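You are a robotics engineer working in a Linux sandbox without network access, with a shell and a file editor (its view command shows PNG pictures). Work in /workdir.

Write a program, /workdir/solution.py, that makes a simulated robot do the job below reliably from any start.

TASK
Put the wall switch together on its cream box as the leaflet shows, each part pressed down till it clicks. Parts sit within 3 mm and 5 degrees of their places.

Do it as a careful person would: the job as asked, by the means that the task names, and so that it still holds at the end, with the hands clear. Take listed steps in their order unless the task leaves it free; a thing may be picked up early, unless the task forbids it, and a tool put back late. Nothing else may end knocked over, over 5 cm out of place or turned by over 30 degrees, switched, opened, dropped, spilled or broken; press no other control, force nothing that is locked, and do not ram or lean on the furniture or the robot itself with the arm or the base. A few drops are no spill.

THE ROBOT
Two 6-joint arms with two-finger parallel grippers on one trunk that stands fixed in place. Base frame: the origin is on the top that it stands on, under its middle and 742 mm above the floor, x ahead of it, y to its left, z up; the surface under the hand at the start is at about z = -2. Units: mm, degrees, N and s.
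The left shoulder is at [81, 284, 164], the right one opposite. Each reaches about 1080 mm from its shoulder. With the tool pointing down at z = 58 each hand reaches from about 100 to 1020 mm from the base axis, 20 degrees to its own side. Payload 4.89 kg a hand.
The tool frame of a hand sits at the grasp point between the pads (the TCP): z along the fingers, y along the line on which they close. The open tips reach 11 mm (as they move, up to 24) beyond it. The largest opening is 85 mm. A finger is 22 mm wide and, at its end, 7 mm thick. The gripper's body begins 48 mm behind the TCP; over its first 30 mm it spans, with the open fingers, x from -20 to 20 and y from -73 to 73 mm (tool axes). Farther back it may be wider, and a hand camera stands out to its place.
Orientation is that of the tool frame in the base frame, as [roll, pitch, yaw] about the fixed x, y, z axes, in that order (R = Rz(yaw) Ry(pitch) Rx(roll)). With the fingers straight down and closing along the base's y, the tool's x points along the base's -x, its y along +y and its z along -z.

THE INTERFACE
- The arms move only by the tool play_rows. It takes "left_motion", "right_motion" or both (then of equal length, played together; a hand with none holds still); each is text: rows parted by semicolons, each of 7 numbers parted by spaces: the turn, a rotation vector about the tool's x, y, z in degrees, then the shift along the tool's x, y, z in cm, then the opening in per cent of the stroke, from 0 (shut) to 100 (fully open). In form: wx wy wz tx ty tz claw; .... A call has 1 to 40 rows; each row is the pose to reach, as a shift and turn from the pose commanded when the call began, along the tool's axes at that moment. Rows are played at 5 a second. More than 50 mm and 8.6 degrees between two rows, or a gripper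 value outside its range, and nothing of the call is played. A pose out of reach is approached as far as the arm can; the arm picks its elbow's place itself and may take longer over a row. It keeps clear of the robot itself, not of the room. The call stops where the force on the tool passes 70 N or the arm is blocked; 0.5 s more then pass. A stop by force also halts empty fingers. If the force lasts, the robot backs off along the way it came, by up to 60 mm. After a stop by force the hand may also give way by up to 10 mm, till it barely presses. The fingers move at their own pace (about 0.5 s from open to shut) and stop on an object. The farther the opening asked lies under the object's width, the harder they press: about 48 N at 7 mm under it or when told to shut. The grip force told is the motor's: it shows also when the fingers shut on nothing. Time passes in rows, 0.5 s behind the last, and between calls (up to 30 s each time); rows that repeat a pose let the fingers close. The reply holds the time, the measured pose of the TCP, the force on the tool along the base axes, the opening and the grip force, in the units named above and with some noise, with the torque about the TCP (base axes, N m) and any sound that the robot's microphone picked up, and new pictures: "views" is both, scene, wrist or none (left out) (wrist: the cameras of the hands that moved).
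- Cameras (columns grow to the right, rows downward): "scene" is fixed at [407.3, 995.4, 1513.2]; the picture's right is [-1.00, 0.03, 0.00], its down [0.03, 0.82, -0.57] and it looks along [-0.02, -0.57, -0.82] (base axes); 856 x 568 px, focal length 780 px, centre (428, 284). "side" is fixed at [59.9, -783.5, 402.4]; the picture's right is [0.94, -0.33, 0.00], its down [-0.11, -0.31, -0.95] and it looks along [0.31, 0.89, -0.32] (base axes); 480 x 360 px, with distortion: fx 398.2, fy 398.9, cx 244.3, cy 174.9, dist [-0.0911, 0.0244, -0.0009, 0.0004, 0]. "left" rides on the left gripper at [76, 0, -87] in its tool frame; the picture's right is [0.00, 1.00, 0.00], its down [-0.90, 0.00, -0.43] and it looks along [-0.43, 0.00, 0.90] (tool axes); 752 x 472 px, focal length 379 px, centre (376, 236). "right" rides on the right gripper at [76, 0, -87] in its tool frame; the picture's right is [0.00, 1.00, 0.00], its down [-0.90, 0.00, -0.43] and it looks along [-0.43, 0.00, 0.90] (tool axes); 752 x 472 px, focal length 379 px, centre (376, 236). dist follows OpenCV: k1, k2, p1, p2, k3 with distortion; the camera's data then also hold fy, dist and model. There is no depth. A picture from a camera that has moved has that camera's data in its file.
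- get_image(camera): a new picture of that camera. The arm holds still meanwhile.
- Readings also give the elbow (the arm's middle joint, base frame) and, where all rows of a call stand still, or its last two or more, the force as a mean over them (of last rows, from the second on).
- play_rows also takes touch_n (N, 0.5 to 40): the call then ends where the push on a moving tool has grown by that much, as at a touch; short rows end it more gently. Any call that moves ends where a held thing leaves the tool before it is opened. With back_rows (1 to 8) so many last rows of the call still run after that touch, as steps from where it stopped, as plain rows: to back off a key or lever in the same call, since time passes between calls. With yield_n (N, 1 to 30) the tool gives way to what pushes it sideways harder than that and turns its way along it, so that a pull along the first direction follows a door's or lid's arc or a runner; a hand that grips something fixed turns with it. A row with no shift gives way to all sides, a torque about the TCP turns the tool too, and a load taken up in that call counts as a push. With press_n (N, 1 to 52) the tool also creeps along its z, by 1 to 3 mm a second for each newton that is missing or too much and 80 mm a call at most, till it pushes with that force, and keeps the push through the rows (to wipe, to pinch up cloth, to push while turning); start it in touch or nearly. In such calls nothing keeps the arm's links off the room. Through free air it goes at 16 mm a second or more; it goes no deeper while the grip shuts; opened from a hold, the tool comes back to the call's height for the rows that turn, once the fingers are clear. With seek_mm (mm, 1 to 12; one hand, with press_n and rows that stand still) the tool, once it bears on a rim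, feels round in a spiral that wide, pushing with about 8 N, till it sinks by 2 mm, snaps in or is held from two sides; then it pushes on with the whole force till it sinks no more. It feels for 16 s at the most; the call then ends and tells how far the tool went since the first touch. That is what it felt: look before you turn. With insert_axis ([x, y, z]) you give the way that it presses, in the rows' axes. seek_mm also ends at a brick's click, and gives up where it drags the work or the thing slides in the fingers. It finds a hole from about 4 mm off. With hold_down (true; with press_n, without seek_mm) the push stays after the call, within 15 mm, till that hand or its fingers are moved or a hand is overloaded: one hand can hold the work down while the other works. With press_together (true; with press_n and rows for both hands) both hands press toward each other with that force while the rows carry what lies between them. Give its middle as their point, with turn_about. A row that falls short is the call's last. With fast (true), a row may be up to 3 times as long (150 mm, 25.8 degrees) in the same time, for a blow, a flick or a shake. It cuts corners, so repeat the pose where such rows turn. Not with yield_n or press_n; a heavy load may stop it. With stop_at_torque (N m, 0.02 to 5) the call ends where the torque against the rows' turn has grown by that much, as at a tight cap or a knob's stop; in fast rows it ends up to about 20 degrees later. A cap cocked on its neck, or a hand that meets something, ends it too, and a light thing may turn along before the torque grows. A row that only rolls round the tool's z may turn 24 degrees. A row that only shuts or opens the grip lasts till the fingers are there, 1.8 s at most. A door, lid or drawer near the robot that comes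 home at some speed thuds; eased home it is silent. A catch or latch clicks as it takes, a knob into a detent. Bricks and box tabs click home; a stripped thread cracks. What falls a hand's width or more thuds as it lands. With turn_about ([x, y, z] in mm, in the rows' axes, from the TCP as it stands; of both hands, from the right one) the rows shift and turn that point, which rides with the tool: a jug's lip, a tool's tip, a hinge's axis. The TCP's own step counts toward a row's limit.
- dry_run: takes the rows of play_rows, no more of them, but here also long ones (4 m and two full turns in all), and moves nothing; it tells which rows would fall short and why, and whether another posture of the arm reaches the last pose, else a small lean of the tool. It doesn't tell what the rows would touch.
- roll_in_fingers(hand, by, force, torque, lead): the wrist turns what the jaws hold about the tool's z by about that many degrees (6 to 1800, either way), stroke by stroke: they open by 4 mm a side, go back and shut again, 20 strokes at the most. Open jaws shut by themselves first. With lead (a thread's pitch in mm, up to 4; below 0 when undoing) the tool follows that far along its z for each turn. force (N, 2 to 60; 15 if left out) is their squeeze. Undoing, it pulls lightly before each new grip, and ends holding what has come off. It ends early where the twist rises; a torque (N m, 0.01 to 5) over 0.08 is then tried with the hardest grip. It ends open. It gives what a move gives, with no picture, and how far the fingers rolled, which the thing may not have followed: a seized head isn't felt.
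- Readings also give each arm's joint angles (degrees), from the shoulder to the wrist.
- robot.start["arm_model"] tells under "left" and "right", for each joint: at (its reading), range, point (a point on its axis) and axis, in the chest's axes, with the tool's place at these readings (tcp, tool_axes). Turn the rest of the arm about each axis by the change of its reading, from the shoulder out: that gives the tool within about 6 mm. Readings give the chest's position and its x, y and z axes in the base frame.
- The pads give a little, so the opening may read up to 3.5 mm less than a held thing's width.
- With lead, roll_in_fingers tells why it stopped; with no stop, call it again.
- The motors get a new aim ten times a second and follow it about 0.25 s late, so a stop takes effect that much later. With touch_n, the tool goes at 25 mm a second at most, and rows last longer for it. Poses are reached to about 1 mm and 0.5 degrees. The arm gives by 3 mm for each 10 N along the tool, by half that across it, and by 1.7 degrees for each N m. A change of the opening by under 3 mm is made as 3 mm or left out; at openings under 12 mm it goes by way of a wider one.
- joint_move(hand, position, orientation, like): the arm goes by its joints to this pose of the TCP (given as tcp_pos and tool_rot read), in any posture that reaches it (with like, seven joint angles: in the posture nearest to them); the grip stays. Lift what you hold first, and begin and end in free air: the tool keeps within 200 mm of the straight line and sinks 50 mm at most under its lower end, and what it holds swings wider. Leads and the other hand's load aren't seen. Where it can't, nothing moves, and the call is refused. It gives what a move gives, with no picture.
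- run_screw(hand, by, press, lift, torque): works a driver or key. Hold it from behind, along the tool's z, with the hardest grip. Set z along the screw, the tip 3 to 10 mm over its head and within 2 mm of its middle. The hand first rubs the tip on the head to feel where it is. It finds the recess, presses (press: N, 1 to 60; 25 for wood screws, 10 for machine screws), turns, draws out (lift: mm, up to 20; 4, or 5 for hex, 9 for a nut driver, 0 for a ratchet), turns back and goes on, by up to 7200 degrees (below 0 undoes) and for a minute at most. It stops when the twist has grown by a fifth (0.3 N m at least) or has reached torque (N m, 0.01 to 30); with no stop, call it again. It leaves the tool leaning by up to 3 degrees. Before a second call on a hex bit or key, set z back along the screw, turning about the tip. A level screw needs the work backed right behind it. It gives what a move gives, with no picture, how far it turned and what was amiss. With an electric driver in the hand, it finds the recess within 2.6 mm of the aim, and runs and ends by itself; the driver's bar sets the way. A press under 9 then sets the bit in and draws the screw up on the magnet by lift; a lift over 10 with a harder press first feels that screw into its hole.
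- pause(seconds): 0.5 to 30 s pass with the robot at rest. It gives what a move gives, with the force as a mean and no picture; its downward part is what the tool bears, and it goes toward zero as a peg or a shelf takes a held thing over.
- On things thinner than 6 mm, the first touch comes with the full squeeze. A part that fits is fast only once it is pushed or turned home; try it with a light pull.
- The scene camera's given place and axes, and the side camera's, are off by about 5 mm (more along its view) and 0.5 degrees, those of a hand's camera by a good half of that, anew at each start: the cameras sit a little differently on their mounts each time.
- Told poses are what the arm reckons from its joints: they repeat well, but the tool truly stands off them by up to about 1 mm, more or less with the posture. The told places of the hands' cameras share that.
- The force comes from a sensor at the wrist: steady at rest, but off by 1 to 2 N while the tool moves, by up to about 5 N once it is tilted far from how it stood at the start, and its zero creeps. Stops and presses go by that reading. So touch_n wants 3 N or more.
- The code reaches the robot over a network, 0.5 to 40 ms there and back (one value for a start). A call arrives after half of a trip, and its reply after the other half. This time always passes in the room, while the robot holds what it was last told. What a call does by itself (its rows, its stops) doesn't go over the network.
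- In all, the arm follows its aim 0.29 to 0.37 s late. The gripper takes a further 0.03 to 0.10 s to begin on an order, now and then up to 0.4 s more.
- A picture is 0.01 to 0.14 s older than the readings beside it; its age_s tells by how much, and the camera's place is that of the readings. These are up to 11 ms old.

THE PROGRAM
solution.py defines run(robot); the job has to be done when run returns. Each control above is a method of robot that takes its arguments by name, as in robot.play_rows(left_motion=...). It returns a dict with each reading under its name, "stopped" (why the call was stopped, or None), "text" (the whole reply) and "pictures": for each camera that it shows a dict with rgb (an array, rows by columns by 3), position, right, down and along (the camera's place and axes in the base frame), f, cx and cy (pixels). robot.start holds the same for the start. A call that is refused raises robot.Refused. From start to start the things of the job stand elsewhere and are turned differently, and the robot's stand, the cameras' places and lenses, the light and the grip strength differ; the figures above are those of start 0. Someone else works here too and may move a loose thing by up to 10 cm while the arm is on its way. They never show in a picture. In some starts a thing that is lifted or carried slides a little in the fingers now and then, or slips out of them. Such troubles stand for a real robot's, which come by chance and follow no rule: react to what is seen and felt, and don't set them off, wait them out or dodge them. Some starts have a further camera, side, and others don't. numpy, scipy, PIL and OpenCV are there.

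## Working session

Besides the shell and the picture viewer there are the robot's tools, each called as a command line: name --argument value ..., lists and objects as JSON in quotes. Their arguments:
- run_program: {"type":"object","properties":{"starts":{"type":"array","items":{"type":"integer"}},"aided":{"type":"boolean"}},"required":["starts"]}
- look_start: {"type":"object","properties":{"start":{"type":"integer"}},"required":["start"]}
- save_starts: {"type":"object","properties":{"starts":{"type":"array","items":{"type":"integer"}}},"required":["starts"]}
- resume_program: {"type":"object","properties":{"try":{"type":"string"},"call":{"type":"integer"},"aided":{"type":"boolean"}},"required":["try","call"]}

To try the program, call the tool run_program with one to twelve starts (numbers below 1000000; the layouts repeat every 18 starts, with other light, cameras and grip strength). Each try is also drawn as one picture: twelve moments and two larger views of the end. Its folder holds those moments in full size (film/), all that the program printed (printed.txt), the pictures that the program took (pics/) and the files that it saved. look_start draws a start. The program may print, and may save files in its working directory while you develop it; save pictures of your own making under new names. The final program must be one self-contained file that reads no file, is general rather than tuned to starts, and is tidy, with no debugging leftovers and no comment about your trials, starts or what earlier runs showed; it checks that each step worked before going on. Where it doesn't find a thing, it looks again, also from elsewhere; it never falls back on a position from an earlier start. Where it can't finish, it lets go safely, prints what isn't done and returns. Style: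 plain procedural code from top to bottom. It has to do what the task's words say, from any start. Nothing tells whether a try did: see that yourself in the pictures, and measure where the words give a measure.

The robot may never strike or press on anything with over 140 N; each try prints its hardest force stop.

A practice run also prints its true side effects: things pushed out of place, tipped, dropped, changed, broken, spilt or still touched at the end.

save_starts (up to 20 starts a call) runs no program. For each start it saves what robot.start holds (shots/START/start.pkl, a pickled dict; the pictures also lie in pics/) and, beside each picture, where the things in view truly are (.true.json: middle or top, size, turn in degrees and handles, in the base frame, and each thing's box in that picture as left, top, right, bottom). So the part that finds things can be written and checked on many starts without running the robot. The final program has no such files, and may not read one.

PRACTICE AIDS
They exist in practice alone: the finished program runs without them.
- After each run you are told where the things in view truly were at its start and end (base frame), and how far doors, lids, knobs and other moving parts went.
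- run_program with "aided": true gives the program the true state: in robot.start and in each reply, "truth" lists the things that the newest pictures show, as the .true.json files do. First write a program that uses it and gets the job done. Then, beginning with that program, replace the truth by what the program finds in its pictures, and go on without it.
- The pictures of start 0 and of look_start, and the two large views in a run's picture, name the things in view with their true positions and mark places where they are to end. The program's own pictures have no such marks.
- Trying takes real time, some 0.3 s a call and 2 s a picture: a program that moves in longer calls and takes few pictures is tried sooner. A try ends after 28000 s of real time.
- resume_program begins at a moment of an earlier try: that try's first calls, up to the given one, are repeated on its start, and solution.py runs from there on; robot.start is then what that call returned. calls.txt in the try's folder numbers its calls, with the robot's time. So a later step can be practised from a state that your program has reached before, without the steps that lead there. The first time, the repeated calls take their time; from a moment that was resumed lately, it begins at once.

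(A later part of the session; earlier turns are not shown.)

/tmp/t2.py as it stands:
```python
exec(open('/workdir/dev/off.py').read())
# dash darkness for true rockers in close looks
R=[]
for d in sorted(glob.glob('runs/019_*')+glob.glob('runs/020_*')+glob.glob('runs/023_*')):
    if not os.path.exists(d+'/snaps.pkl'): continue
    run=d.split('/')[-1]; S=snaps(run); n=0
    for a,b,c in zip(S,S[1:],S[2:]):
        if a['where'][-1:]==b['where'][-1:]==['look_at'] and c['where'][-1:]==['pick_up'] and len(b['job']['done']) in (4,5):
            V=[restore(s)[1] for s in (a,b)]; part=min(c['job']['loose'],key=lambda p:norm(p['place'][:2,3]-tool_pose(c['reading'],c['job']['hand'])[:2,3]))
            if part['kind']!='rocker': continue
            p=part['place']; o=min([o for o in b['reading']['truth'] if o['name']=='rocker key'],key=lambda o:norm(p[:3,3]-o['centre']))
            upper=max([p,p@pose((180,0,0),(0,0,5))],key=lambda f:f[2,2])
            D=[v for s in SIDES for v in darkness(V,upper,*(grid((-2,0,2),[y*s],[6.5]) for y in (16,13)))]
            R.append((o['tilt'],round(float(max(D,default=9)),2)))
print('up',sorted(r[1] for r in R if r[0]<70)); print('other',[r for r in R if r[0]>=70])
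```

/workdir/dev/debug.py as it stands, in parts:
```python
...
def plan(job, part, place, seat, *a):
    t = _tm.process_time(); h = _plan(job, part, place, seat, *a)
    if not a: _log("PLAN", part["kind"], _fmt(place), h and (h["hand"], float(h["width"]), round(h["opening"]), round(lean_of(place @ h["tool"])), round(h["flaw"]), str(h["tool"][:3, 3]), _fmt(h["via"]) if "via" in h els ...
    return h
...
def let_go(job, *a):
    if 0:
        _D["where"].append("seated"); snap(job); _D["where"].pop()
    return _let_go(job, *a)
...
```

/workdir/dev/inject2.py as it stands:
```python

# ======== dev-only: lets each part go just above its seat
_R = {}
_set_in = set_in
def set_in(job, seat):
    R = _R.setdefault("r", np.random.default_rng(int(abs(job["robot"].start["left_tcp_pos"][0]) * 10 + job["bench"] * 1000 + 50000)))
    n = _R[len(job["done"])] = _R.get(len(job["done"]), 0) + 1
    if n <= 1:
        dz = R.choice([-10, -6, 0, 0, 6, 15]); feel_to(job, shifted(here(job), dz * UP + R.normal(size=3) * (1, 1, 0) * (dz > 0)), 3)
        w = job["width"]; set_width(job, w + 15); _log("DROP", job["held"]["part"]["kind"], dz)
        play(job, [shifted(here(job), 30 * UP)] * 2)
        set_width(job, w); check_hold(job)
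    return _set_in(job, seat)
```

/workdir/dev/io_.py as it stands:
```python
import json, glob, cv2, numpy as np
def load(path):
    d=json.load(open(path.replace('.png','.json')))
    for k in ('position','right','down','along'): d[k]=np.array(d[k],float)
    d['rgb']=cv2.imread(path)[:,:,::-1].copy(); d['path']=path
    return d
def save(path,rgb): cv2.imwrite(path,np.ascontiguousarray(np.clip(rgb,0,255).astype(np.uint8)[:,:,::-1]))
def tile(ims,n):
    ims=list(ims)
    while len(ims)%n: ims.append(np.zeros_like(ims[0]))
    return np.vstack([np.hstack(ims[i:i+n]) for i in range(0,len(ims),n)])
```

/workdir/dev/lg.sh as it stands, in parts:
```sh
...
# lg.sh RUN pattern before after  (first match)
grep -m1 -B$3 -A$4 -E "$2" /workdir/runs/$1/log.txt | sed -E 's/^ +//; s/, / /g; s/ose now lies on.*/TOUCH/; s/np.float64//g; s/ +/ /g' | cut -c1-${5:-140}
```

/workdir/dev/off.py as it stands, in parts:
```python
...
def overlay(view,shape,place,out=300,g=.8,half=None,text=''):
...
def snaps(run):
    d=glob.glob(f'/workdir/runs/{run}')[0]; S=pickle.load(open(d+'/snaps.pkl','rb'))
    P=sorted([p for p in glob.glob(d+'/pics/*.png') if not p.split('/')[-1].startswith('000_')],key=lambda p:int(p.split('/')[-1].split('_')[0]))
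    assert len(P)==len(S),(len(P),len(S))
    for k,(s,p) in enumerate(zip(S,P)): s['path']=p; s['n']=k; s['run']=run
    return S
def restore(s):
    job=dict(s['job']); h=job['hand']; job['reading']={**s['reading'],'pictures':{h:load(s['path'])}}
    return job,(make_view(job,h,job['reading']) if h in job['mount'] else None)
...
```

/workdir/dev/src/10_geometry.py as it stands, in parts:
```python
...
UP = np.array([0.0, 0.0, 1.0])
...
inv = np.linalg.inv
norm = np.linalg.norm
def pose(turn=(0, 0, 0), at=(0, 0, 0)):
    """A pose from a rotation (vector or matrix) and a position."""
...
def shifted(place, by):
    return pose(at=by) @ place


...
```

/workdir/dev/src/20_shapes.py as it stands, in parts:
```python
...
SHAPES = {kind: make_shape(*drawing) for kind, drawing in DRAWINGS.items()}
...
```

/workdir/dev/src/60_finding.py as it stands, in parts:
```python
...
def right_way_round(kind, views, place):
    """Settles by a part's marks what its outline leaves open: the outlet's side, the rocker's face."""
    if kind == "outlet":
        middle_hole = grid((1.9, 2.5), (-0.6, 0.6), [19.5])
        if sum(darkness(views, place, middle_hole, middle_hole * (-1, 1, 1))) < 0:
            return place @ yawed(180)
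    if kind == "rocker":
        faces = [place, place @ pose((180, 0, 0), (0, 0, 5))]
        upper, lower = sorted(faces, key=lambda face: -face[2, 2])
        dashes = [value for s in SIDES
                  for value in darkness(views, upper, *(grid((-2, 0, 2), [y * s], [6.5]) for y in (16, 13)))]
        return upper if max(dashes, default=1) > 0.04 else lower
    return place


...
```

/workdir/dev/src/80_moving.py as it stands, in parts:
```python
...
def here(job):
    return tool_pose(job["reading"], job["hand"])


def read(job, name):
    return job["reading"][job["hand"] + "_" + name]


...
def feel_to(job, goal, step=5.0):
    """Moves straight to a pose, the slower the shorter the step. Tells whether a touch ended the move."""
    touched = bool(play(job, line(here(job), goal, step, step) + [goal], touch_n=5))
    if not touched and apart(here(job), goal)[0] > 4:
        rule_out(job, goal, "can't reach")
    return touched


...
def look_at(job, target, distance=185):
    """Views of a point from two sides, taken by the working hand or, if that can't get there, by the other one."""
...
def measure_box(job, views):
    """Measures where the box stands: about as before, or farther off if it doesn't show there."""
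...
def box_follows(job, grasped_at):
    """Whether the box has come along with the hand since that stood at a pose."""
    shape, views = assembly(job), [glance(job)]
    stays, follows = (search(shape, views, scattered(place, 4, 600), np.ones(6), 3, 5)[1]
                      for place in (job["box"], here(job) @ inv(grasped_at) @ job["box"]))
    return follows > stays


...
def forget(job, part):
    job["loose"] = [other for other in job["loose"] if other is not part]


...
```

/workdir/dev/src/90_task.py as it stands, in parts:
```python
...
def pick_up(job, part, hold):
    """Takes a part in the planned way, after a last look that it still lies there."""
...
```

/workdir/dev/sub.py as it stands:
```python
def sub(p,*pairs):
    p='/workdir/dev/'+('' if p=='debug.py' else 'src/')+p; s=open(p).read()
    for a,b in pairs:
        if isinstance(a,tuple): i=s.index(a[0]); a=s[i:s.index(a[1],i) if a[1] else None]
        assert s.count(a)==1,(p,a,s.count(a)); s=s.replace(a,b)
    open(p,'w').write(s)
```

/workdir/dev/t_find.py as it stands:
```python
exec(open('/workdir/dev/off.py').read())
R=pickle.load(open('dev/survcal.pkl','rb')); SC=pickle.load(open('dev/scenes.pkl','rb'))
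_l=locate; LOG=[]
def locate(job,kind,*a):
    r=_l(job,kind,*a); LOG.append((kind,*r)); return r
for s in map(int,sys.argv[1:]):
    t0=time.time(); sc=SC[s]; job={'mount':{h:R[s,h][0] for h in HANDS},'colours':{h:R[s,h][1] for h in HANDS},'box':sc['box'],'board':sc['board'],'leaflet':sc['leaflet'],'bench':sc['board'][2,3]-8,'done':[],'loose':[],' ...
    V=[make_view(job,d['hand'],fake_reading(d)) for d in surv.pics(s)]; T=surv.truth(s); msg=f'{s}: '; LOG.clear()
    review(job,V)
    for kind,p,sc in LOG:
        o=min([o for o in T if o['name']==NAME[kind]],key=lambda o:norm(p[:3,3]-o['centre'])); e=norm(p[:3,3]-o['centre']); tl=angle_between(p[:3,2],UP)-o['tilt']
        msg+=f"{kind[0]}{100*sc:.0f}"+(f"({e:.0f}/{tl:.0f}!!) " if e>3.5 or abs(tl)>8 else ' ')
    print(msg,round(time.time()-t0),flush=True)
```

```bash
cd /workdir && cat > /tmp/e5.py <<'E'
exec(open('/workdir/dev/sub.py').read())
sub('60_finding.py',
 ('''    if kind == "rocker":
''','''    if kind == "rocker" and abs(place[2, 2]) > 0.5:
'''),
 ('max(dashes, default=1) > 0.04','np.median(dashes or [1]) > 0.06'))
E
python3 /tmp/e5.py; sed -i 's/max(D,default=9)/np.median(D or [9])/' /tmp/t2.py; OMP_NUM_THREADS=1 python3 /tmp/t2.py
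python3 - <<'E'
import pickle
S=pickle.load(open('/workdir/runs/022_start63/snaps.pkl','rb'))
C=[l.split()[0] for l in open('/workdir/runs/022_start63/calls.txt') if 'get_image' in l]
k=next(k for k,s in enumerate(S) if len(s['job']['done'])==2); print(k,C[k],len(C),len(S))
pickle.dump(S[k]['job'],open('/workdir/dev/job63.pkl','wb'))
import base64
open('/workdir/dev/exp_follow.py','w').write('''
import base64
def _run(robot):
    job = _pk.loads(base64.b64decode(%r)); job.update(robot=robot, reading=robot.start, latched=1)
    kind, seat = job["done"].pop(); part = {"kind": kind, "place": job["box"] @ seat, "setbacks": 0}; job["loose"].append(part)
    for k in range(2):
        V = look_at(job, job["box"][:3, 3]); measure_box(job, V); part["place"] = job["box"] @ seat @ pose((0, 12 * k, 0), (0, 0, 1)) 
        try: pick_up(job, part, plan(job, part, part["place"], seat))
        except RuntimeError as e: print(e)
        if job["held"]: print("NOT NOTICED"); feel_to(job, shifted(here(job), -60 * UP)); let_go(job, 4)
    job["done"].append((kind, seat)); forget(job, part)
''' % base64.b64encode(pickle.dumps(S[k]['job'])))
E
dev/build.sh dev/debug.py dev/exp_follow.py
```

```text
up [0.2, 0.21, 0.23, 0.23, 0.24, 0.24, 0.25, 0.25, 0.25, 0.26, 0.26, 0.27, 0.28, 0.28, 0.28, 0.28, 0.29, 0.29, 0.29, 0.3, 0.3, 0.3, 0.3, 0.3, 0.3, 0.3, 0.31, 0.31, 0.31, 0.31, 0.31, 0.31, 0.31, 0.31, 0.32, 0.32, 0.32, 0.32, 0.32, 0.32, 0.33, 0.33, 0.33, 0.33, 0.33, 0.33, 0.33, 0.33, 0.34, 0.34, 0.34, 0.34, 0.34, 0.34, 0.34, 0.35, 0.35, 0.35, 0.36, 0.36, 0.37, 0.37, 0.38, 0.38, 0.39, 0.39]
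other [(147, -0.15), (90, 9.0), (100, -0.2), (90, -0.07), (157, -0.11), (90, 9.0), (90, 9.0)]
19 110 55 55
1632 solution.py
```

resume_program --try "022_start63" --call 110 --aided true

```text
start 63: the program ran to its end; ended at 230 s after 40 calls; force stops 0; side effects: none; picture: runs/024_start63/film.png
truly, at the start (base frame, mm): support frame middle [217.0, 290.0, 12.0], turned -99.0 degrees; switch mechanism middle [145.0, 241.0, 16.0], turned -19.0 degrees; switch mechanism middle [220.0, 113.0, 16.0], turned -127.0 degrees; slim outlet insert middle [246.0, 36.0, 16.0], turned -180.0 degrees; rocker key middle [235.0, -277.0, 12.0], turned 62.0 degrees; rocker key middle [298.0, -200.0, 12.0], turned 87.0 degrees; cover plate middle [271.0, -395.0, 15.0], turned 31.0 degrees; wall switch leaflet middle [470.0, -28.0, 130.0], turned -90.0 degrees
truly, at the end (base frame, mm): support frame middle [228.0, -66.0, 36.0], turned 97.0 degrees; switch mechanism middle [145.0, 241.0, 16.0], turned -19.0 degrees; switch mechanism middle [225.0, -43.0, 35.0], turned -83.0 degrees; slim outlet insert middle [246.0, 36.0, 16.0], turned -180.0 degrees; rocker key middle [235.0, -277.0, 12.0], turned 62.0 degrees; rocker key middle [298.0, -200.0, 12.0], turned 87.0 degrees; cover plate middle [271.0, -395.0, 15.0], turned 31.0 degrees; surface box middle [228.0, -66.0, 23.0], turned -83.0 degrees; wall switch board middle [228.0, -66.0, 6.0], turned -83.0 degrees; wall switch leaflet middle [470.0, -28.0, 130.0], turned -90.0 degrees
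the right hand lifted the box along from [226. -48.  70.]
the left hand lifted the box along from [225. -40.  68.]
no verdict KeyError('sounds')
clock 230 real 54 cpu 10 calls 31 pics 10
```

```bash
cd /workdir && grep "pick_up.\] other" runs/024_start63/log.txt; export OMP_NUM_THREADS=1; (python3 dev/t_find.py $(seq 0 17) 2>&1 | cut -c1-260 ) > /tmp/a.txt & (python3 dev/t_moved.py 1; python3 dev/t_plan.py $(seq 0 17) | grep -c NONE) > /tmp/b.txt 2>&1; wait; cat /tmp/a.txt /tmp/b.txt
```

```text
search ['pick_up'] other 0.16 [224.4 -61.   44.9] y-82.7 t2.4 (0.1s)
search ['pick_up'] other 0.53 [228.  -67.1  95.6] y-83.1 t0.3 (0.1s)
search ['pick_up'] other 0.12 [228.5 -64.7  42. ] y-84.1 t5.3 (0.1s)
search ['pick_up'] other 0.49 [228.9 -67.6  96.1] y-82.5 t0.1 (0.1s)
0: c77 f72 o67 m65 m62 r70 r60  17
1: c82 f72 o70 m67 m62 r76 r76  26
2: c75 f67 o70 m70 m69 r79 r77  18
3: c74 f69 o73 m68 m57 r74 r74  16
4: c76 f75 o72 m71 m72 r79 r77  18
5: c80 f77 o75 m75 m73 r78 r78  18
6: c85 f78 o73 m74 m73 r72 r72  26
7: c83 f69 o68 m66 m61(4/2!!) r75 r68  18
8: c80 f65 o73 m70 m69 r76 r71  25
9: c80 f70 o64 m59 m59(1/-8!!) r79 r78  25
10: c77 f68 o73 m70 m70 r78 r67  17
11: c79 f73 o65 m71 m65 r71 r69  14
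12: c79 f71 o71 m73 m72 r63 r63  15
13: c80 f75 o67 m68 m63 r74 r66  18
14: c82 f73 o71 m75 m64 r79 r67  26
15: c80 f71 o75 m69 m62 r76 r65  27
16: c82 f68 o73 m75 m69 r76 r75  18
17: c77 f69 o73 m63 m60 r76 r72  19
248 0 [0. 1. 5.]
0
```

```bash
cd /workdir && sed -i 's/return follows > stays$/return follows > stays + 0.1/' dev/src/80_moving.py && dev/build.sh dev/debug.py dev/inject2.py && rm -rf dev/src_v4 && cp -r dev/src dev/src_v4
```

```text
1634 solution.py
```

run_program --starts '[49,20,33,64,65,66]' --aided true

```text
start 49: the program ran to its end; ended at 1082 s after 577 calls; force stops 0; side effects: none; picture: runs/025_start49/film.png
truly, at the start (base frame, mm): support frame middle [350.0, 267.0, 10.0], turned -32.0 degrees; switch mechanism middle [317.0, 91.0, 12.0], turned -12.0 degrees; switch mechanism middle [223.0, 193.0, 13.0], turned -130.0 degrees; slim outlet insert middle [226.0, 109.0, 13.0], turned -145.0 degrees; rocker key middle [248.0, -146.0, 9.0], turned -171.0 degrees; rocker key middle [181.0, -156.0, 9.0], turned -102.0 degrees; cover plate middle [226.0, -334.0, 9.0], turned 167.0 degrees; wall switch leaflet middle [471.0, -90.0, 127.0], turned -96.0 degrees
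truly, at the end (base frame, mm): support frame middle [236.0, 4.0, 34.0], turned -102.0 degrees; switch mechanism middle [231.0, -19.0, 33.0], turned -102.0 degrees; switch mechanism middle [241.0, 28.0, 33.0], turned -102.0 degrees; slim outlet insert middle [236.0, 4.0, 36.0], turned -102.0 degrees; rocker key middle [241.0, 28.0, 50.0], turned 78.0 degrees; rocker key middle [231.0, -19.0, 50.0], turned -102.0 degrees; cover plate middle [236.0, 4.0, 45.0], turned -102.0 degrees; surface box middle [236.0, 4.0, 20.0], turned -102.0 degrees; wall switch board middle [235.0, 6.0, 3.0], turned -102.0 degrees; wall switch leaflet middle [471.0, -90.0, 127.0], turned -96.0 degrees
Trying again: the frame is not in the fingers
The frame clicked into place.
Trying again: the mechanism is not in the fingers
The mechanism clicked into place.
Trying again: the mechanism is not in the fingers
The mechanism clicked into place.
Trying again: the outlet is not in the fingers
The outlet clicked into place.
Trying again: the rocker is not in the fingers
Trying again: the rocker didn't click
The rocker clicked into place.
Trying again: the rocker is not in the fingers
The rocker clicked into place.
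Trying again: the cover is not in the fingers
The cover clicked into place.
VERDICT 7/7 in place, latched 7 []
clock 1082 real 1559 cpu 396 calls 459 pics 111

start 20: the program ran to its end; ended at 956 s after 533 calls; force stops 0; side effects: none; picture: runs/025_start20/film.png
truly, at the start (base frame, mm): support frame middle [158.0, 223.0, 15.0], turned -72.0 degrees; switch mechanism middle [246.0, 152.0, 14.0], turned 5.0 degrees; switch mechanism middle [235.0, 87.0, 18.0], turned -88.0 degrees; slim outlet insert middle [160.0, 123.0, 18.0], turned 155.0 degrees; rocker key middle [277.0, -196.0, 14.0], turned 65.0 degrees; rocker key middle [297.0, -251.0, 14.0], turned -117.0 degrees; cover plate middle [292.0, -367.0, 20.0], turned -83.0 degrees; wall switch leaflet middle [444.0, -91.0, 132.0], turned -80.0 degrees
truly, at the end (base frame, mm): support frame middle [222.0, -84.0, 39.0], turned -78.0 degrees; switch mechanism middle [217.0, -60.0, 38.0], turned -78.0 degrees; switch mechanism middle [227.0, -107.0, 38.0], turned -78.0 degrees; slim outlet insert middle [222.0, -84.0, 41.0], turned -78.0 degrees; rocker key middle [227.0, -107.0, 56.0], turned 102.0 degrees; rocker key middle [217.0, -60.0, 56.0], turned -78.0 degrees; cover plate middle [222.0, -84.0, 50.0], turned -78.0 degrees; surface box middle [222.0, -84.0, 25.0], turned -78.0 degrees; wall switch board middle [221.0, -84.0, 8.0], turned -78.0 degrees; wall switch leaflet middle [444.0, -91.0, 132.0], turned -80.0 degrees
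Trying again: the frame is not in the fingers
The frame clicked into place.
Trying again: the mechanism is not in the fingers
The mechanism clicked into place.
Trying again: the mechanism is not in the fingers
The mechanism clicked into place.
Trying again: the outlet is not in the fingers
The outlet clicked into place.
Trying again: the rocker is not in the fingers
The rocker clicked into place.
Trying again: the rocker is not in the fingers
The rocker clicked into place.
Trying again: the cover is not in the fingers
The cover clicked into place.
VERDICT 7/7 in place, latched 7 []
clock 956 real 1356 cpu 306 calls 433 pics 99

start 33: the program ran to its end; ended at 843 s after 437 calls; force stops 0; side effects: none; picture: runs/025_start33/film.png
truly, at the start (base frame, mm): support frame middle [310.0, 339.0, 6.0], turned -110.0 degrees; switch mechanism middle [267.0, 235.0, 14.0], turned -98.0 degrees; switch mechanism middle [306.0, 132.0, 9.0], turned -177.0 degrees; slim outlet insert middle [224.0, 152.0, 9.0], turned 95.0 degrees; rocker key middle [211.0, -65.0, 5.0], turned -101.0 degrees; rocker key middle [255.0, -132.0, 5.0], turned 135.0 degrees; cover plate middle [230.0, -259.0, 6.0], turned -156.0 degrees; wall switch leaflet middle [507.0, 31.0, 123.0], turned -99.0 degrees
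truly, at the end (base frame, mm): support frame middle [251.0, 44.0, 29.0], turned -100.0 degrees; switch mechanism middle [255.0, 68.0, 29.0], turned 80.0 degrees; switch mechanism middle [246.0, 20.0, 29.0], turned -100.0 degrees; slim outlet insert middle [251.0, 44.0, 32.0], turned -100.0 degrees; rocker key middle [246.0, 20.0, 46.0], turned -100.0 degrees; rocker key middle [255.0, 68.0, 47.0], turned 80.0 degrees; cover plate middle [251.0, 44.0, 41.0], turned 79.0 degrees; surface box middle [251.0, 44.0, 16.0], turned -101.0 degrees; wall switch board middle [250.0, 45.0, -1.0], turned -101.0 degrees; wall switch leaflet middle [507.0, 31.0, 123.0], turned -99.0 degrees
Trying again: the frame is not in the fingers
The frame clicked into place.
Trying again: the mechanism is not in the fingers
The mechanism clicked into place.
Trying again: the mechanism is not in the fingers
The mechanism clicked into place.
Trying again: the outlet is not in the fingers
The outlet clicked into place.
Trying again: the rocker is not in the fingers
The rocker clicked into place.
Trying again: the rocker is not in the fingers
The rocker clicked into place.
Trying again: the cover is not in the fingers
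Trying again: the cover is not in the fingers
Trying again: the cover is not in the fingers
The cover clicked into place.
VERDICT 7/7 in place, latched 7 []
clock 843 real 1251 cpu 340 calls 347 pics 85

start 64: the program ran to its end; ended at 893 s after 514 calls; force stops 0; side effects: none; picture: runs/025_start64/film.png
truly, at the start (base frame, mm): support frame middle [253.0, 219.0, 10.0], turned 79.0 degrees; switch mechanism middle [335.0, 252.0, 11.0], turned -14.0 degrees; switch mechanism middle [293.0, 122.0, 13.0], turned 27.0 degrees; slim outlet insert middle [208.0, 149.0, 13.0], turned 83.0 degrees; rocker key middle [166.0, -94.0, 9.0], turned -104.0 degrees; rocker key middle [234.0, -169.0, 5.0], turned -129.0 degrees; cover plate middle [140.0, -271.0, 12.0], turned -6.0 degrees; wall switch leaflet middle [454.0, 31.0, 127.0], turned -103.0 degrees
truly, at the end (base frame, mm): support frame middle [212.0, 12.0, 33.0], turned 76.0 degrees; switch mechanism middle [206.0, -11.0, 32.0], turned 76.0 degrees; switch mechanism middle [218.0, 35.0, 32.0], turned -104.0 degrees; slim outlet insert middle [212.0, 12.0, 36.0], turned -104.0 degrees; rocker key middle [206.0, -11.0, 50.0], turned -105.0 degrees; rocker key middle [218.0, 35.0, 50.0], turned -103.0 degrees; cover plate middle [212.0, 12.0, 45.0], turned 76.0 degrees; surface box middle [212.0, 12.0, 20.0], turned -104.0 degrees; wall switch board middle [211.0, 13.0, 3.0], turned -104.0 degrees; wall switch leaflet middle [454.0, 31.0, 127.0], turned -103.0 degrees
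Trying again: the frame is not in the fingers
The frame clicked into place.
Trying again: the mechanism is not in the fingers
The mechanism clicked into place.
Trying again: the mechanism is not in the fingers
The mechanism clicked into place.
Trying again: the outlet is not in the fingers
The outlet clicked into place.
Trying again: the rocker is not in the fingers
The rocker clicked into place.
Trying again: the rocker is not in the fingers
The rocker clicked into place.
Trying again: the left hand can't reach [ 141. -270.   25.]
Trying again: the left hand can't reach [ 141. -270.   28.]
Trying again: the cover is not in the fingers
The cover clicked into place.
VERDICT 7/7 in place, latched 7 []
clock 893 real 1266 cpu 302 calls 408 pics 93

start 65: the program ran to its end; ended at 1150 s after 630 calls; force stops 0; side effects: none; picture: runs/025_start65/film.png
truly, at the start (base frame, mm): support frame middle [268.0, 291.0, 16.0], turned 139.0 degrees; switch mechanism middle [273.0, 93.0, 19.0], turned -25.0 degrees; switch mechanism middle [203.0, 137.0, 24.0], turned -96.0 degrees; slim outlet insert middle [288.0, 149.0, 16.0], turned -4.0 degrees; rocker key middle [247.0, -145.0, 14.0], turned -20.0 degrees; rocker key middle [167.0, -147.0, 14.0], turned -170.0 degrees; cover plate middle [247.0, -353.0, 14.0], turned -18.0 degrees; wall switch leaflet middle [452.0, -42.0, 132.0], turned -90.0 degrees
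truly, at the end (base frame, mm): support frame middle [211.0, -11.0, 39.0], turned 86.0 degrees; switch mechanism middle [213.0, 13.0, 38.0], turned -94.0 degrees; switch mechanism middle [210.0, -34.0, 38.0], turned -94.0 degrees; slim outlet insert middle [211.0, -11.0, 41.0], turned -94.0 degrees; rocker key middle [213.0, 13.0, 56.0], turned 86.0 degrees; rocker key middle [210.0, -35.0, 57.0], turned -93.0 degrees; cover plate middle [211.0, -11.0, 50.0], turned 87.0 degrees; surface box middle [211.0, -11.0, 26.0], turned -94.0 degrees; wall switch board middle [211.0, -11.0, 9.0], turned -94.0 degrees; wall switch leaflet middle [452.0, -42.0, 132.0], turned -90.0 degrees
Trying again: the frame is not in the fingers
The frame clicked into place.
Trying again: the mechanism is not in the fingers
Trying again: the mechanism doesn't go into its place
The mechanism clicked into place.
Trying again: the mechanism is not in the fingers
The mechanism clicked into place.
Trying again: the outlet is not in the fingers
The outlet clicked into place.
Trying again: the rocker is not in the fingers
The rocker clicked into place.
Trying again: the rocker is not in the fingers
The rocker clicked into place.
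Trying again: the cover is not in the fingers
The cover clicked into place.
VERDICT 7/7 in place, latched 7 []
clock 1150 real 1690 cpu 364 calls 518 pics 113

start 66: the program ran to its end; ended at 2103 s after 946 calls; force stops 0; side effects: none; picture: runs/025_start66/film.png
truly, at the start (base frame, mm): support frame middle [258.0, 268.0, 10.0], turned -79.0 degrees; switch mechanism middle [301.0, 153.0, 11.0], turned -15.0 degrees; switch mechanism middle [289.0, -183.0, 10.0], turned -3.0 degrees; slim outlet insert middle [210.0, 118.0, 13.0], turned -82.0 degrees; rocker key middle [203.0, -161.0, 9.0], turned -93.0 degrees; rocker key middle [200.0, -216.0, 9.0], turned -93.0 degrees; cover plate middle [234.0, -380.0, 11.0], turned 142.0 degrees; wall switch leaflet middle [459.0, -100.0, 127.0], turned -87.0 degrees; surface box middle [227.0, -47.0, 20.0], turned -93.0 degrees; wall switch board middle [227.0, -47.0, 3.0], turned -93.0 degrees
truly, at the end (base frame, mm): support frame middle [228.0, -22.0, 40.0], turned -93.0 degrees; switch mechanism middle [227.0, -46.0, 36.0], turned 87.0 degrees; switch mechanism middle [230.0, 2.0, 41.0], turned -93.0 degrees; slim outlet insert middle [228.0, -22.0, 42.0], turned -93.0 degrees; rocker key middle [230.0, 0.0, 59.0], turned -93.0 degrees; rocker key middle [247.0, -91.0, 15.0], turned 87.0 degrees; cover plate middle [234.0, -380.0, 11.0], turned 141.0 degrees; surface box middle [228.0, -21.0, 27.0], turned -93.0 degrees; wall switch board middle [227.0, -47.0, 3.0], turned -93.0 degrees; wall switch leaflet middle [459.0, -100.0, 127.0], turned -87.0 degrees
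Trying again: the frame is not in the fingers
The frame clicked into place.
Trying again: the mechanism is not in the fingers
The mechanism clicked into place.
Trying again: the mechanism is not in the fingers
The mechanism clicked into place.
Trying again: the outlet is not in the fingers
The outlet clicked into place.
Trying again: the rocker is not in the fingers
Trying again: the rocker doesn't go into its place
The rocker clicked into place.
Trying again: the rocker is not in the fingers
Trying again: there is no way to take hold of the rocker
Trying again: there is no way to take hold of the rocker
Trying again: there is no way to take hold of the rocker
Trying again: there is no way to take hold of the rocker
Trying again: there is no way to take hold of the rocker
Trying again: the right hand lifted the box along from [228.  -4.  85.]
Trying again: the right hand lifted the box along from [229.  -2.  84.]
Trying again: the rocker is no longer where it was
Trying again: the left hand lifted the box along from [229.  -1.  85.]
Trying again: the rocker is not in the fingers
Trying again: the right hand lifted the box along from [231.   0.  84.]
Trying again: the left hand lifted the box along from [230.  -0.  85.]
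Trying again: the left hand lifted the box along from [231.   8.  85.]
Trying again: the right hand lifted the box along from [230.   2.  84.]
Giving up: too many setbacks with the rocker. Not put in: rocker, cover.
VERDICT 3/7 in place, latched 5 []
clock 2103 real 2942 cpu 1039 calls 715 pics 221
```

```bash
cd /workdir; python3 - <<'E'
import pickle
S=pickle.load(open('/workdir/runs/025_start66/snaps.pkl','rb')); last=None
for k,s in enumerate(S):
    if len(s['job']['done'])<4: continue
    t=sorted([(o['name'][:3],*map(int,o['centre']),o['tilt']) for o in s['reading']['truth'] if o['name'] in('rocker key','surface box')])
    if t!=last and len(t)==3: print(k,round(s['reading']['clock']),s['where'][-1],t)
    if len(t)==3: last=t
    if k>150: break
E
grep -n "FAIL\|DROP\|PLAN rocker" runs/025_start66/log.txt | sed -n 9,50p | cut -c1-150
```

```text
61 622 look_at [('roc', 200, -216, 9, 0), ('roc', 203, -161, 9, 0), ('sur', 228, -48, 20, 0)]
64 643 line_up [('roc', 200, -216, 9, 0), ('roc', 228, -23, 103, 14), ('sur', 228, -48, 20, 0)]
65 648 line_up [('roc', 200, -216, 9, 0), ('roc', 229, -23, 68, 7), ('sur', 228, -48, 20, 0)]
66 662 look_at [('roc', 200, -216, 9, 0), ('roc', 228, -23, 54, 10), ('sur', 227, -47, 20, 0)]
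69 688 pick_up [('roc', 200, -216, 9, 0), ('roc', 223, -24, 109, 10), ('sur', 227, -47, 20, 0)]
70 692 line_up [('roc', 200, -216, 9, 0), ('roc', 228, -25, 106, 6), ('sur', 227, -47, 20, 0)]
71 697 line_up [('roc', 200, -216, 9, 0), ('roc', 229, -23, 70, 5), ('sur', 227, -47, 20, 0)]
72 730 line_up [('roc', 200, -216, 9, 0), ('roc', 229, -22, 102, 5), ('sur', 228, -36, 26, 5)]
73 734 line_up [('roc', 200, -216, 9, 0), ('roc', 229, -13, 71, 5), ('sur', 228, -36, 26, 5)]
74 792 look_at [('roc', 200, -216, 9, 0), ('roc', 229, -7, 61, 7), ('sur', 228, -29, 26, 6)]
77 819 pick_up [('roc', 200, -216, 9, 0), ('roc', 228, -6, 117, 7), ('sur', 227, -21, 27, 6)]
78 824 line_up [('roc', 200, -216, 9, 0), ('roc', 228, -15, 111, 1), ('sur', 227, -21, 27, 6)]
79 829 line_up [('roc', 200, -216, 9, 0), ('roc', 228, -1, 76, 1), ('sur', 227, -21, 27, 6)]
80 850 look_at [('roc', 200, -216, 9, 0), ('roc', 228, 0, 60, 2), ('sur', 227, -21, 27, 6)]
83 870 line_up [('roc', 226, -49, 111, 1), ('roc', 228, 0, 60, 2), ('sur', 227, -21, 27, 6)]
84 874 line_up [('roc', 227, -49, 76, 2), ('roc', 228, 0, 60, 2), ('sur', 227, -21, 27, 6)]
85 887 look_at [('roc', 228, 0, 60, 2), ('roc', 247, -90, 15, 164), ('sur', 227, -21, 27, 6)]
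140 1382 pick_up [('roc', 227, 0, 115, 2), ('roc', 247, -90, 15, 164), ('sur', 226, -21, 82, 6)]
141 1394 look_at [('roc', 229, 0, 60, 3), ('roc', 247, -90, 15, 164), ('sur', 228, -21, 27, 6)]
144 1425 pick_up [('roc', 229, 0, 115, 3), ('roc', 247, -90, 15, 164), ('sur', 229, -21, 81, 7)]
145 1442 look_at [('roc', 229, 0, 60, 3), ('roc', 247, -90, 15, 164), ('sur', 228, -20, 27, 7)]
466:PLAN rocker [ 201.4 -161.6    9.1] y-93.3 t0.7 ('right', 44.8, 57, 1, 36, '[ 0.   0.  22.7]', 'final') (0.7s)
473:PLAN rocker [ 202.1 -161.6   11.3] y87.9 t14.3 ('right', 44.8, 57, 14, 46, '[-4.   0.  20.2]', 'final') (0.1s)
499:DROP rocker -10
502:FAIL put_in RuntimeError('the rocker is not in the fingers')
504:PLAN rocker [227.9 -23.1  48.4] y87.0 t0.1 ('right', 44.8, 51, 0, 50, '[ 0.   0.  24.2]', 'final') (0.3s)
515:PLAN rocker [226.9 -21.8  53.4] y-89.9 t5.6 ('right', 44.8, 57, 6, 36, '[ 0.   0.  22.7]', 'final') (0.1s)
585:FAIL put_in RuntimeError("the rocker doesn't go into its place")
590:PLAN rocker [226.3 -21.7  75.3] y-92.8 t0.5 ('right', 44.8, 57, 1, 29, '[ 0.   0.  20.2]', 'final') (0.1s)
601:PLAN rocker [227.9  -6.8  62.1] y-92.0 t7.8 ('right', 44.8, 57, 8, 29, '[ 0.   0.  20.2]', 'final') (0.1s)
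637:PLAN rocker [ 199.3 -215.6    9.3] y-93.3 t1.3 ('left', 44.8, 57, 1, 36, '[ 0.   0.  22.7]', 'final') (0.1s)
644:PLAN rocker [ 199.2 -215.8    9.1] y-92.6 t1.3 ('left', 44.8, 57, 1, 36, '[ 0.   0.  22.7]', 'final') (0.1s)
670:DROP rocker 6
673:FAIL put_in RuntimeError('the rocker is not in the fingers')
675:PLAN rocker [224.5 -50.3  52.2] y-90.4 t0.2 ('left', 44.8, 51, 0, 50, '[ 0.   0.  24.2]', 'final') (0.3s)
696:PLAN rocker [246.  -90.2  14. ] y-92.7 t165.4 None (8.4s)
705:PLAN rocker [246.3 -90.4  14.5] y-93.2 t164.9 None (8.9s)
707:PLAN rocker [246.3 -90.4  14.5] y-93.2 t164.9 None (9.5s)
716:PLAN rocker [246.4 -90.2  14.7] y-93.0 t164.6 None (8.8s)
718:PLAN rocker [246.4 -90.2  14.7] y-93.0 t164.6 None (9.2s)
727:PLAN rocker [246.7 -90.   14.6] y-93.1 t164.7 None (9.1s)
729:PLAN rocker [246.7 -90.   14.6] y-93.1 t164.7 None (9.4s)
738:PLAN rocker [246.5 -90.1  14.4] y-93.0 t164.7 None (9.2s)
793:PLAN rocker [258.7 -13.   41.8] y-30.8 t79.8 ('left', 44.8, 57, 20, 129, '[-23.7   0.   16.7]', '[255.  120.    8.8] y-140.0 t0.0') (1.6s)
802:PLAN rocker [245.5 -92.7   3.6] y-94.0 t150.1 None (9.4s)
811:PLAN rocker [247. -91.  16.] y-91.7 t168.2 None (9.8s)
813:PLAN rocker [247. -91.  16.] y-91.7 t168.2 None (9.6s)
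856:PLAN rocker [258.8  -9.6  42.8] y59.7 t78.0 ('right', 44.8, 57, 38, 164, '[-16.5   3.4  22.6]', '[255.  120.    8.8] y120.0 t0.0') (1.2s)
865:PLAN rocker [228.8  -0.3  61.8] y88.4 t3.9 ('right', 44.8, 57, 4, 50, '[ 0.   0.  24.2]', 'final') (0.1s)
886:PLAN rocker [229.1   0.1  61.8] y87.9 t8.2 ('right', 22.0, 34, 4, 64, '[  0.  -12.9  24.4]', '[225.  120.    8.8] y80.0 t0.0') (1.0s)
896:PLAN rocker [228.3   0.8  61.1] y88.1 t12.2 ('right', 44.8, 51, 12, 50, '[ 0.   0.  24.2]', 'final') (0.3s)
909:FAIL pick_up RuntimeError('the right hand lifted the box along from [228.  -4.  85.]')
911:PLAN rocker [229.3   1.2  61.2] y88.2 t12.2 ('right', 44.8, 57, 12, 71, '[ 4.   0.  24.2]', 'final') (0.1s)
920:PLAN rocker [229.5  -0.7  59.7] y87.9 t3.2 ('right', 44.8, 51, 3, 50, '[ 0.   0.  24.2]', 'final') (0.3s)
934:FAIL pick_up RuntimeError('the right hand lifted the box along from [229.  -2.  84.]')
936:PLAN rocker [229.3  -0.   59.9] y88.1 t3.3 ('left', 44.8, 51, 3, 50, '[ 0.   0.  24.2]', 'final') (0.3s)
946:PLAN rocker [229.3  -1.7  65.7] y87.5 t20.1 ('left', 44.8, 57, 20, 36, '[ 0.   0.  22.7]', 'final') (0.1s)
950:FAIL pick_up RuntimeError('the rocker is no longer where it was')
952:PLAN rocker [229.3  -1.7  65.7] y87.5 t20.1 ('left', 44.8, 57, 20, 36, '[ 0.   0.  22.7]', 'final') (0.1s)
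1005:PLAN rocker [229.4   2.6  61.8] y88.1 t18.8 ('left', 44.8, 51, 19, 71, '[ 4.   0.  24.2]', 'final') (0.3s)
1015:PLAN rocker [229.4  -0.7  62.3] y88.1 t0.9 ('left', 44.8, 57, 1, 36, '[ 0.   0.  22.7]', 'final') (0.1s)
1028:FAIL pick_up RuntimeError('the left hand lifted the box along from [229.  -1.  85.]')
1030:PLAN rocker [228.9  -0.4  62.6] y88.2 t0.9 ('left', 44.8, 57, 1, 36, '[ 0.   0.  22.7]', 'final') (0.1s)
```

```bash
cd /workdir && sed -n '466,585p' runs/025_start66/log.txt | grep -v "travel\|let_go\|set_width\|set_in/press\|HEARD\|rocker 0.[0-3]\|PIC" | sed -E 's/^ +//; s/, / /g; s/ose now lies on.*/TOUCH/; s/ +/ /g' | cut -c1-130; cat > /tmp/t.py <<'E'
exec(open('/workdir/dev/off.py').read())
S=snaps('025_start66'); ims=[]
for n in (64,65,70,71,72):
    job,v=restore(S[n]); nx=S[n+1]['job']['held'] or job['held']; ims.append(overlay(v,SHAPES['rocker'],here(job)@inv(nx['tool']),300,half=110,text=str(n)))
p=min(S[63]['job']['loose'],key=lambda p:norm(p['place'][:2,3]-(203,-161)))['place']
for n in (61,62,63): ims.append(overlay(restore(S[n])[1],SHAPES['rocker'],p,300,text=str(n)))
p=min(S[68]['job']['loose'],key=lambda p:norm(p['place'][:2,3]-(228,-23)))['place']
for n in (66,67): ims.append(overlay(restore(S[n])[1],SHAPES['rocker'],p,300,text=str(n)))
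save('dev/m1.png',tile(ims,5))
E
OMP_NUM_THREADS=1 python3 /tmp/t.py
```

```text
PLAN rocker [ 201.4 -161.6 9.1] y-93.3 t0.7 ('right' 44.8 57 1 36 '[ 0. 0. 22.7]' 'final') (0.7s)
search ['review'] rocker 0.65 [ 199.3 -215.6 9.3] y-93.3 t1.3 err [-0.7 0.4 0.3] tilt 0 (0.2s)
search ['review'] rocker 0.69 [ 202.1 -161.6 11.3] y87.9 t14.3 err [-0.9 -0.6 2.3] tilt 0 (0.8s)
PLAN rocker [ 202.1 -161.6 11.3] y87.9 t14.3 ('right' 44.8 57 14 46 '[-4. 0. 20.2]' 'final') (0.1s)
search ['pick_up'] rocker 0.64 [ 202.5 -162.3 12.6] y88.1 t8.1 err [-0.5 -1.3 3.6] tilt 0 (0.1s)
636.5 pick_up/feel_to r [202.5 -160.9 31.6] [177.2 -14.1 -92.1] [0.1 -0.3 -0.9] 57.2 0.0 
640.1 pick_up r [206.1 -160.6 86.6] [177.2 -14.1 -92.1] [0.0 -0.5 -1.1] 44.9 49.9 
search ['measure_hold'] rocker 0.41 [-2.7 1.6 19. ] y180.0 t176.5 (0.1s)
search ['measure_hold'] rocker 0.47 [-6.2 0.9 22.8] y180.0 t161.7 (0.2s)
search ['measure_hold'] rocker 0.45 [-4. 1.1 20.7] y180.0 t172.2 (0.2s)
HOLD rocker shift [0. 1.1 0.5] turn [ 0. -7.8 -0. ]
search ['line_up'] other 0.62 [226.8 -47.4 38.4] y-93.1 t0.0 (0.3s)
647.5 line_up/feel_to r [229.2 -25.0 91.3] [-179.8 -7.9 -93.0] [-0.6 -0.1 -0.2] 44.9 50.0 
search ['measure_hold'] rocker 0.48 [-4.8 0.7 20.8] y180.0 t169.1 (0.1s)
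search ['measure_hold'] rocker 0.48 [-5.4 0.6 20.9] y180.0 t164.2 (0.2s)
search ['measure_hold'] rocker 0.50 [-5.3 0.7 21. ] y180.0 t165.4 (0.2s)
search ['measure_hold'] rocker 0.42 [-2.8 1.2 18.2] y180.0 t172.3 (0.1s)
HOLD rocker shift [-0.8 -0.4 0.1] turn [ 0. -3.2 -0. ]
search ['line_up'] other 0.62 [226.8 -47.3 38.4] y-93.0 t0.0 (0.5s)
651.2 line_up/feel_to r [228.2 -23.9 86.3] [-180.0 -10.9 -93.0] [0.0 -0.3 -0.8] 44.9 49.5 
652.8 put_in/feel_to r [228.5 -23.9 77.3] [-179.9 -10.9 -93.0] [-0.3 -1.6 2.6] 44.9 49.9 
DROP rocker -10
655.6 put_in r [228.5 -24.0 106.2] [-179.9 -10.9 -93.0] [-0.3 0.0 -0.8] 50.4 0.1 
FAIL put_in RuntimeError('the rocker is not in the fingers')
659.9 get_clear/feel_to r [228.9 -24.5 149.9] [-179.9 -10.9 -93.0] [-0.3 -0.2 -0.9] 35.2 0.0 
PLAN rocker [227.9 -23.1 48.4] y87.0 t0.1 ('right' 44.8 51 0 50 '[ 0. 0. 24.2]' 'final') (0.3s)
search ['review'] other 0.64 [226.9 -21.8 53.4] y-89.9 t5.6 (0.2s)
search ['review'] other 0.65 [227.4 -22.7 55. ] y-92.0 t9.7 (0.5s)
search ['review'] other 0.19 [225.9 -70.8 50.6] y-94.1 t5.4 (0.2s)
search ['review'] other 0.10 [225.6 -71.9 50.1] y-94.3 t9.0 (0.4s)
search ['review'] rocker 0.64 [227.4 -22.7 54.9] y87.9 t9.7 err [-0.6 0.3 0.9] tilt 10 (2.5s)
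PLAN rocker [226.9 -21.8 53.4] y-89.9 t5.6 ('right' 44.8 57 6 36 '[ 0. 0. 22.7]' 'final') (0.1s)
search ['pick_up'] rocker 0.61 [226.8 -21.9 53.8] y-89.3 t7.1 err [-1.2 1.1 -0.2] tilt 10 (0.1s)
684.4 pick_up/feel_to r [225.7 -23.4 75.6] [-176.2 3.9 -90.0] [-0.5 -0.4 -0.1] 56.8 0.0 
688.0 pick_up r [221.7 -23.5 131.0] [-176.4 4.1 -89.6] [-0.3 -0.2 -0.8] 45.5 50.3 
search ['pick_up'] other 0.64 [226.2 -47.2 38.9] y-93.0 t0.1 (0.3s)
search ['pick_up'] other 0.25 [226.7 -41.3 88.2] y-91.8 t3.3 (0.3s)
search ['measure_hold'] rocker 0.42 [ 1.5 0.6 20.4] y-0.0 t177.4 (0.1s)
search ['measure_hold'] rocker 0.41 [ 2.2 0.8 19.4] y-0.0 t177.1 (0.2s)
search ['measure_hold'] rocker 0.42 [ 1.1 0.4 20.8] y-0.0 t178.1 (0.1s)
HOLD rocker shift [ 1.1 0.4 -1.9] turn [ 0. 1.9 -0. ]
search ['line_up'] other 0.62 [226.3 -46.8 38.3] y-93.0 t0.0 (0.3s)
696.7 line_up/feel_to r [228.6 -22.6 91.9] [179.9 1.8 -93.0] [-0.4 -0.3 -0.7] 45.1 49.8 
search ['measure_hold'] rocker 0.42 [ 1.9 1.1 20. ] y-0.0 t177.5 (0.1s)
search ['measure_hold'] rocker 0.41 [ 2.2 1.1 19.8] y-0.0 t175.9 (0.2s)
search ['measure_hold'] rocker 0.44 [ 3. 1.4 18.4] y-0.0 t177.1 (0.1s)
search ['measure_hold'] rocker 0.42 [ 0.6 0.9 21.4] y-0.0 t179.7 (0.1s)
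HOLD rocker shift [ 1.9 1. -2.4] turn [ 0. 1. -0.]
search ['line_up'] other 0.62 [226.3 -46.8 38.2] y-93.1 t0.0 (0.5s)
700.3 line_up/feel_to r [228.5 -19.9 82.6] [-179.9 2.8 -93.0] [-0.4 -0.2 -0.3] 45.1 49.7 
702.1 set_in/feel_to r [229.0 -21.3 76.8] [-179.9 2.8 -93.0] [-0.2 -0.5 0.5] 45.1 49.8 TOUCH
PRESS rocker held 10 proud 7.8 clicks 4
712.6 put_in/set_in r [227.1 -24.2 73.8] [-180.0 3.8 -93.0] [0.4 1.2 -0.2] 45.1 49.4 d from two sides; the commanded pose is now t
PRESS rocker held 10 proud 5.0 clicks 4
722.4 put_in/set_in r [227.0 -21.5 73.8] [180.0 3.0 -93.3] [0.4 -2.0 0.1] 45.1 49.3 d from two sides; the commanded pose is now th
PRESS rocker held 10 proud 4.8 clicks 4
727.8 set_in/feel_to r [227.2 -20.8 103.5] [-180.0 3.0 -93.3] [-0.3 -0.5 -0.7] 45.1 48.9 
search ['measure_hold'] rocker 0.40 [ 4.1 1.4 17. ] y-0.0 t176.0 (0.1s)
search ['measure_hold'] rocker 0.40 [ 0.7 0.8 21.1] y-0.0 t179.8 (0.2s)
HOLD rocker shift [ 1.1 0.1 -1.3] turn [ 0. 1.1 -0. ]
search ['line_up'] other 0.44 [226.7 -39.2 43.2] y-93.0 t0.0 (0.3s)
734.5 line_up/feel_to r [229.2 -12.4 92.7] [-179.8 3.8 -92.8] [-0.5 -0.1 -0.2] 45.1 49.3 
search ['measure_hold'] rocker 0.41 [ 5.2 1.5 15.5] y-0.0 t173.8 (0.1s)
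search ['measure_hold'] rocker 0.40 [ 4.2 1.4 16.8] y-0.0 t177.1 (0.2s)
HOLD rocker shift [ 1.1 0.1 -1.5] turn [ 0. 2.3 -0. ]
search ['line_up'] other 0.45 [226.6 -39.3 44.4] y-92.8 t0.0 (0.5s)
738.1 line_up/feel_to r [229.8 -11.5 87.0] [179.9 6.3 -92.9] [-0.1 -0.3 -0.1] 45.1 48.8 
739.5 set_in/feel_to r [229.9 -11.6 85.4] [179.9 6.3 -92.9] [-0.3 -0.6 1.0] 45.1 48.4 TOUCH
PRESS rocker held 10 proud 12.8 clicks 4
759.0 put_in/set_in r [232.3 -14.3 83.6] [-179.0 6.1 -93.9] [1.9 -4.3 8.5] 45.1 48.9 
PRESS rocker held 10 proud 11.2 clicks 4
777.4 put_in/set_in r [228.5 -16.6 81.1] [-179.2 6.5 -92.5] [2.2 2.2 6.0] 44.9 48.9 
PRESS rocker held 10 proud 8.6 clicks 4
781.6 set_in/feel_to r [227.9 -17.6 110.5] [-179.5 6.1 -92.7] [-0.1 -0.4 -0.8] 44.9 48.9 
FAIL put_in RuntimeError("the rocker doesn't go into its place")
```

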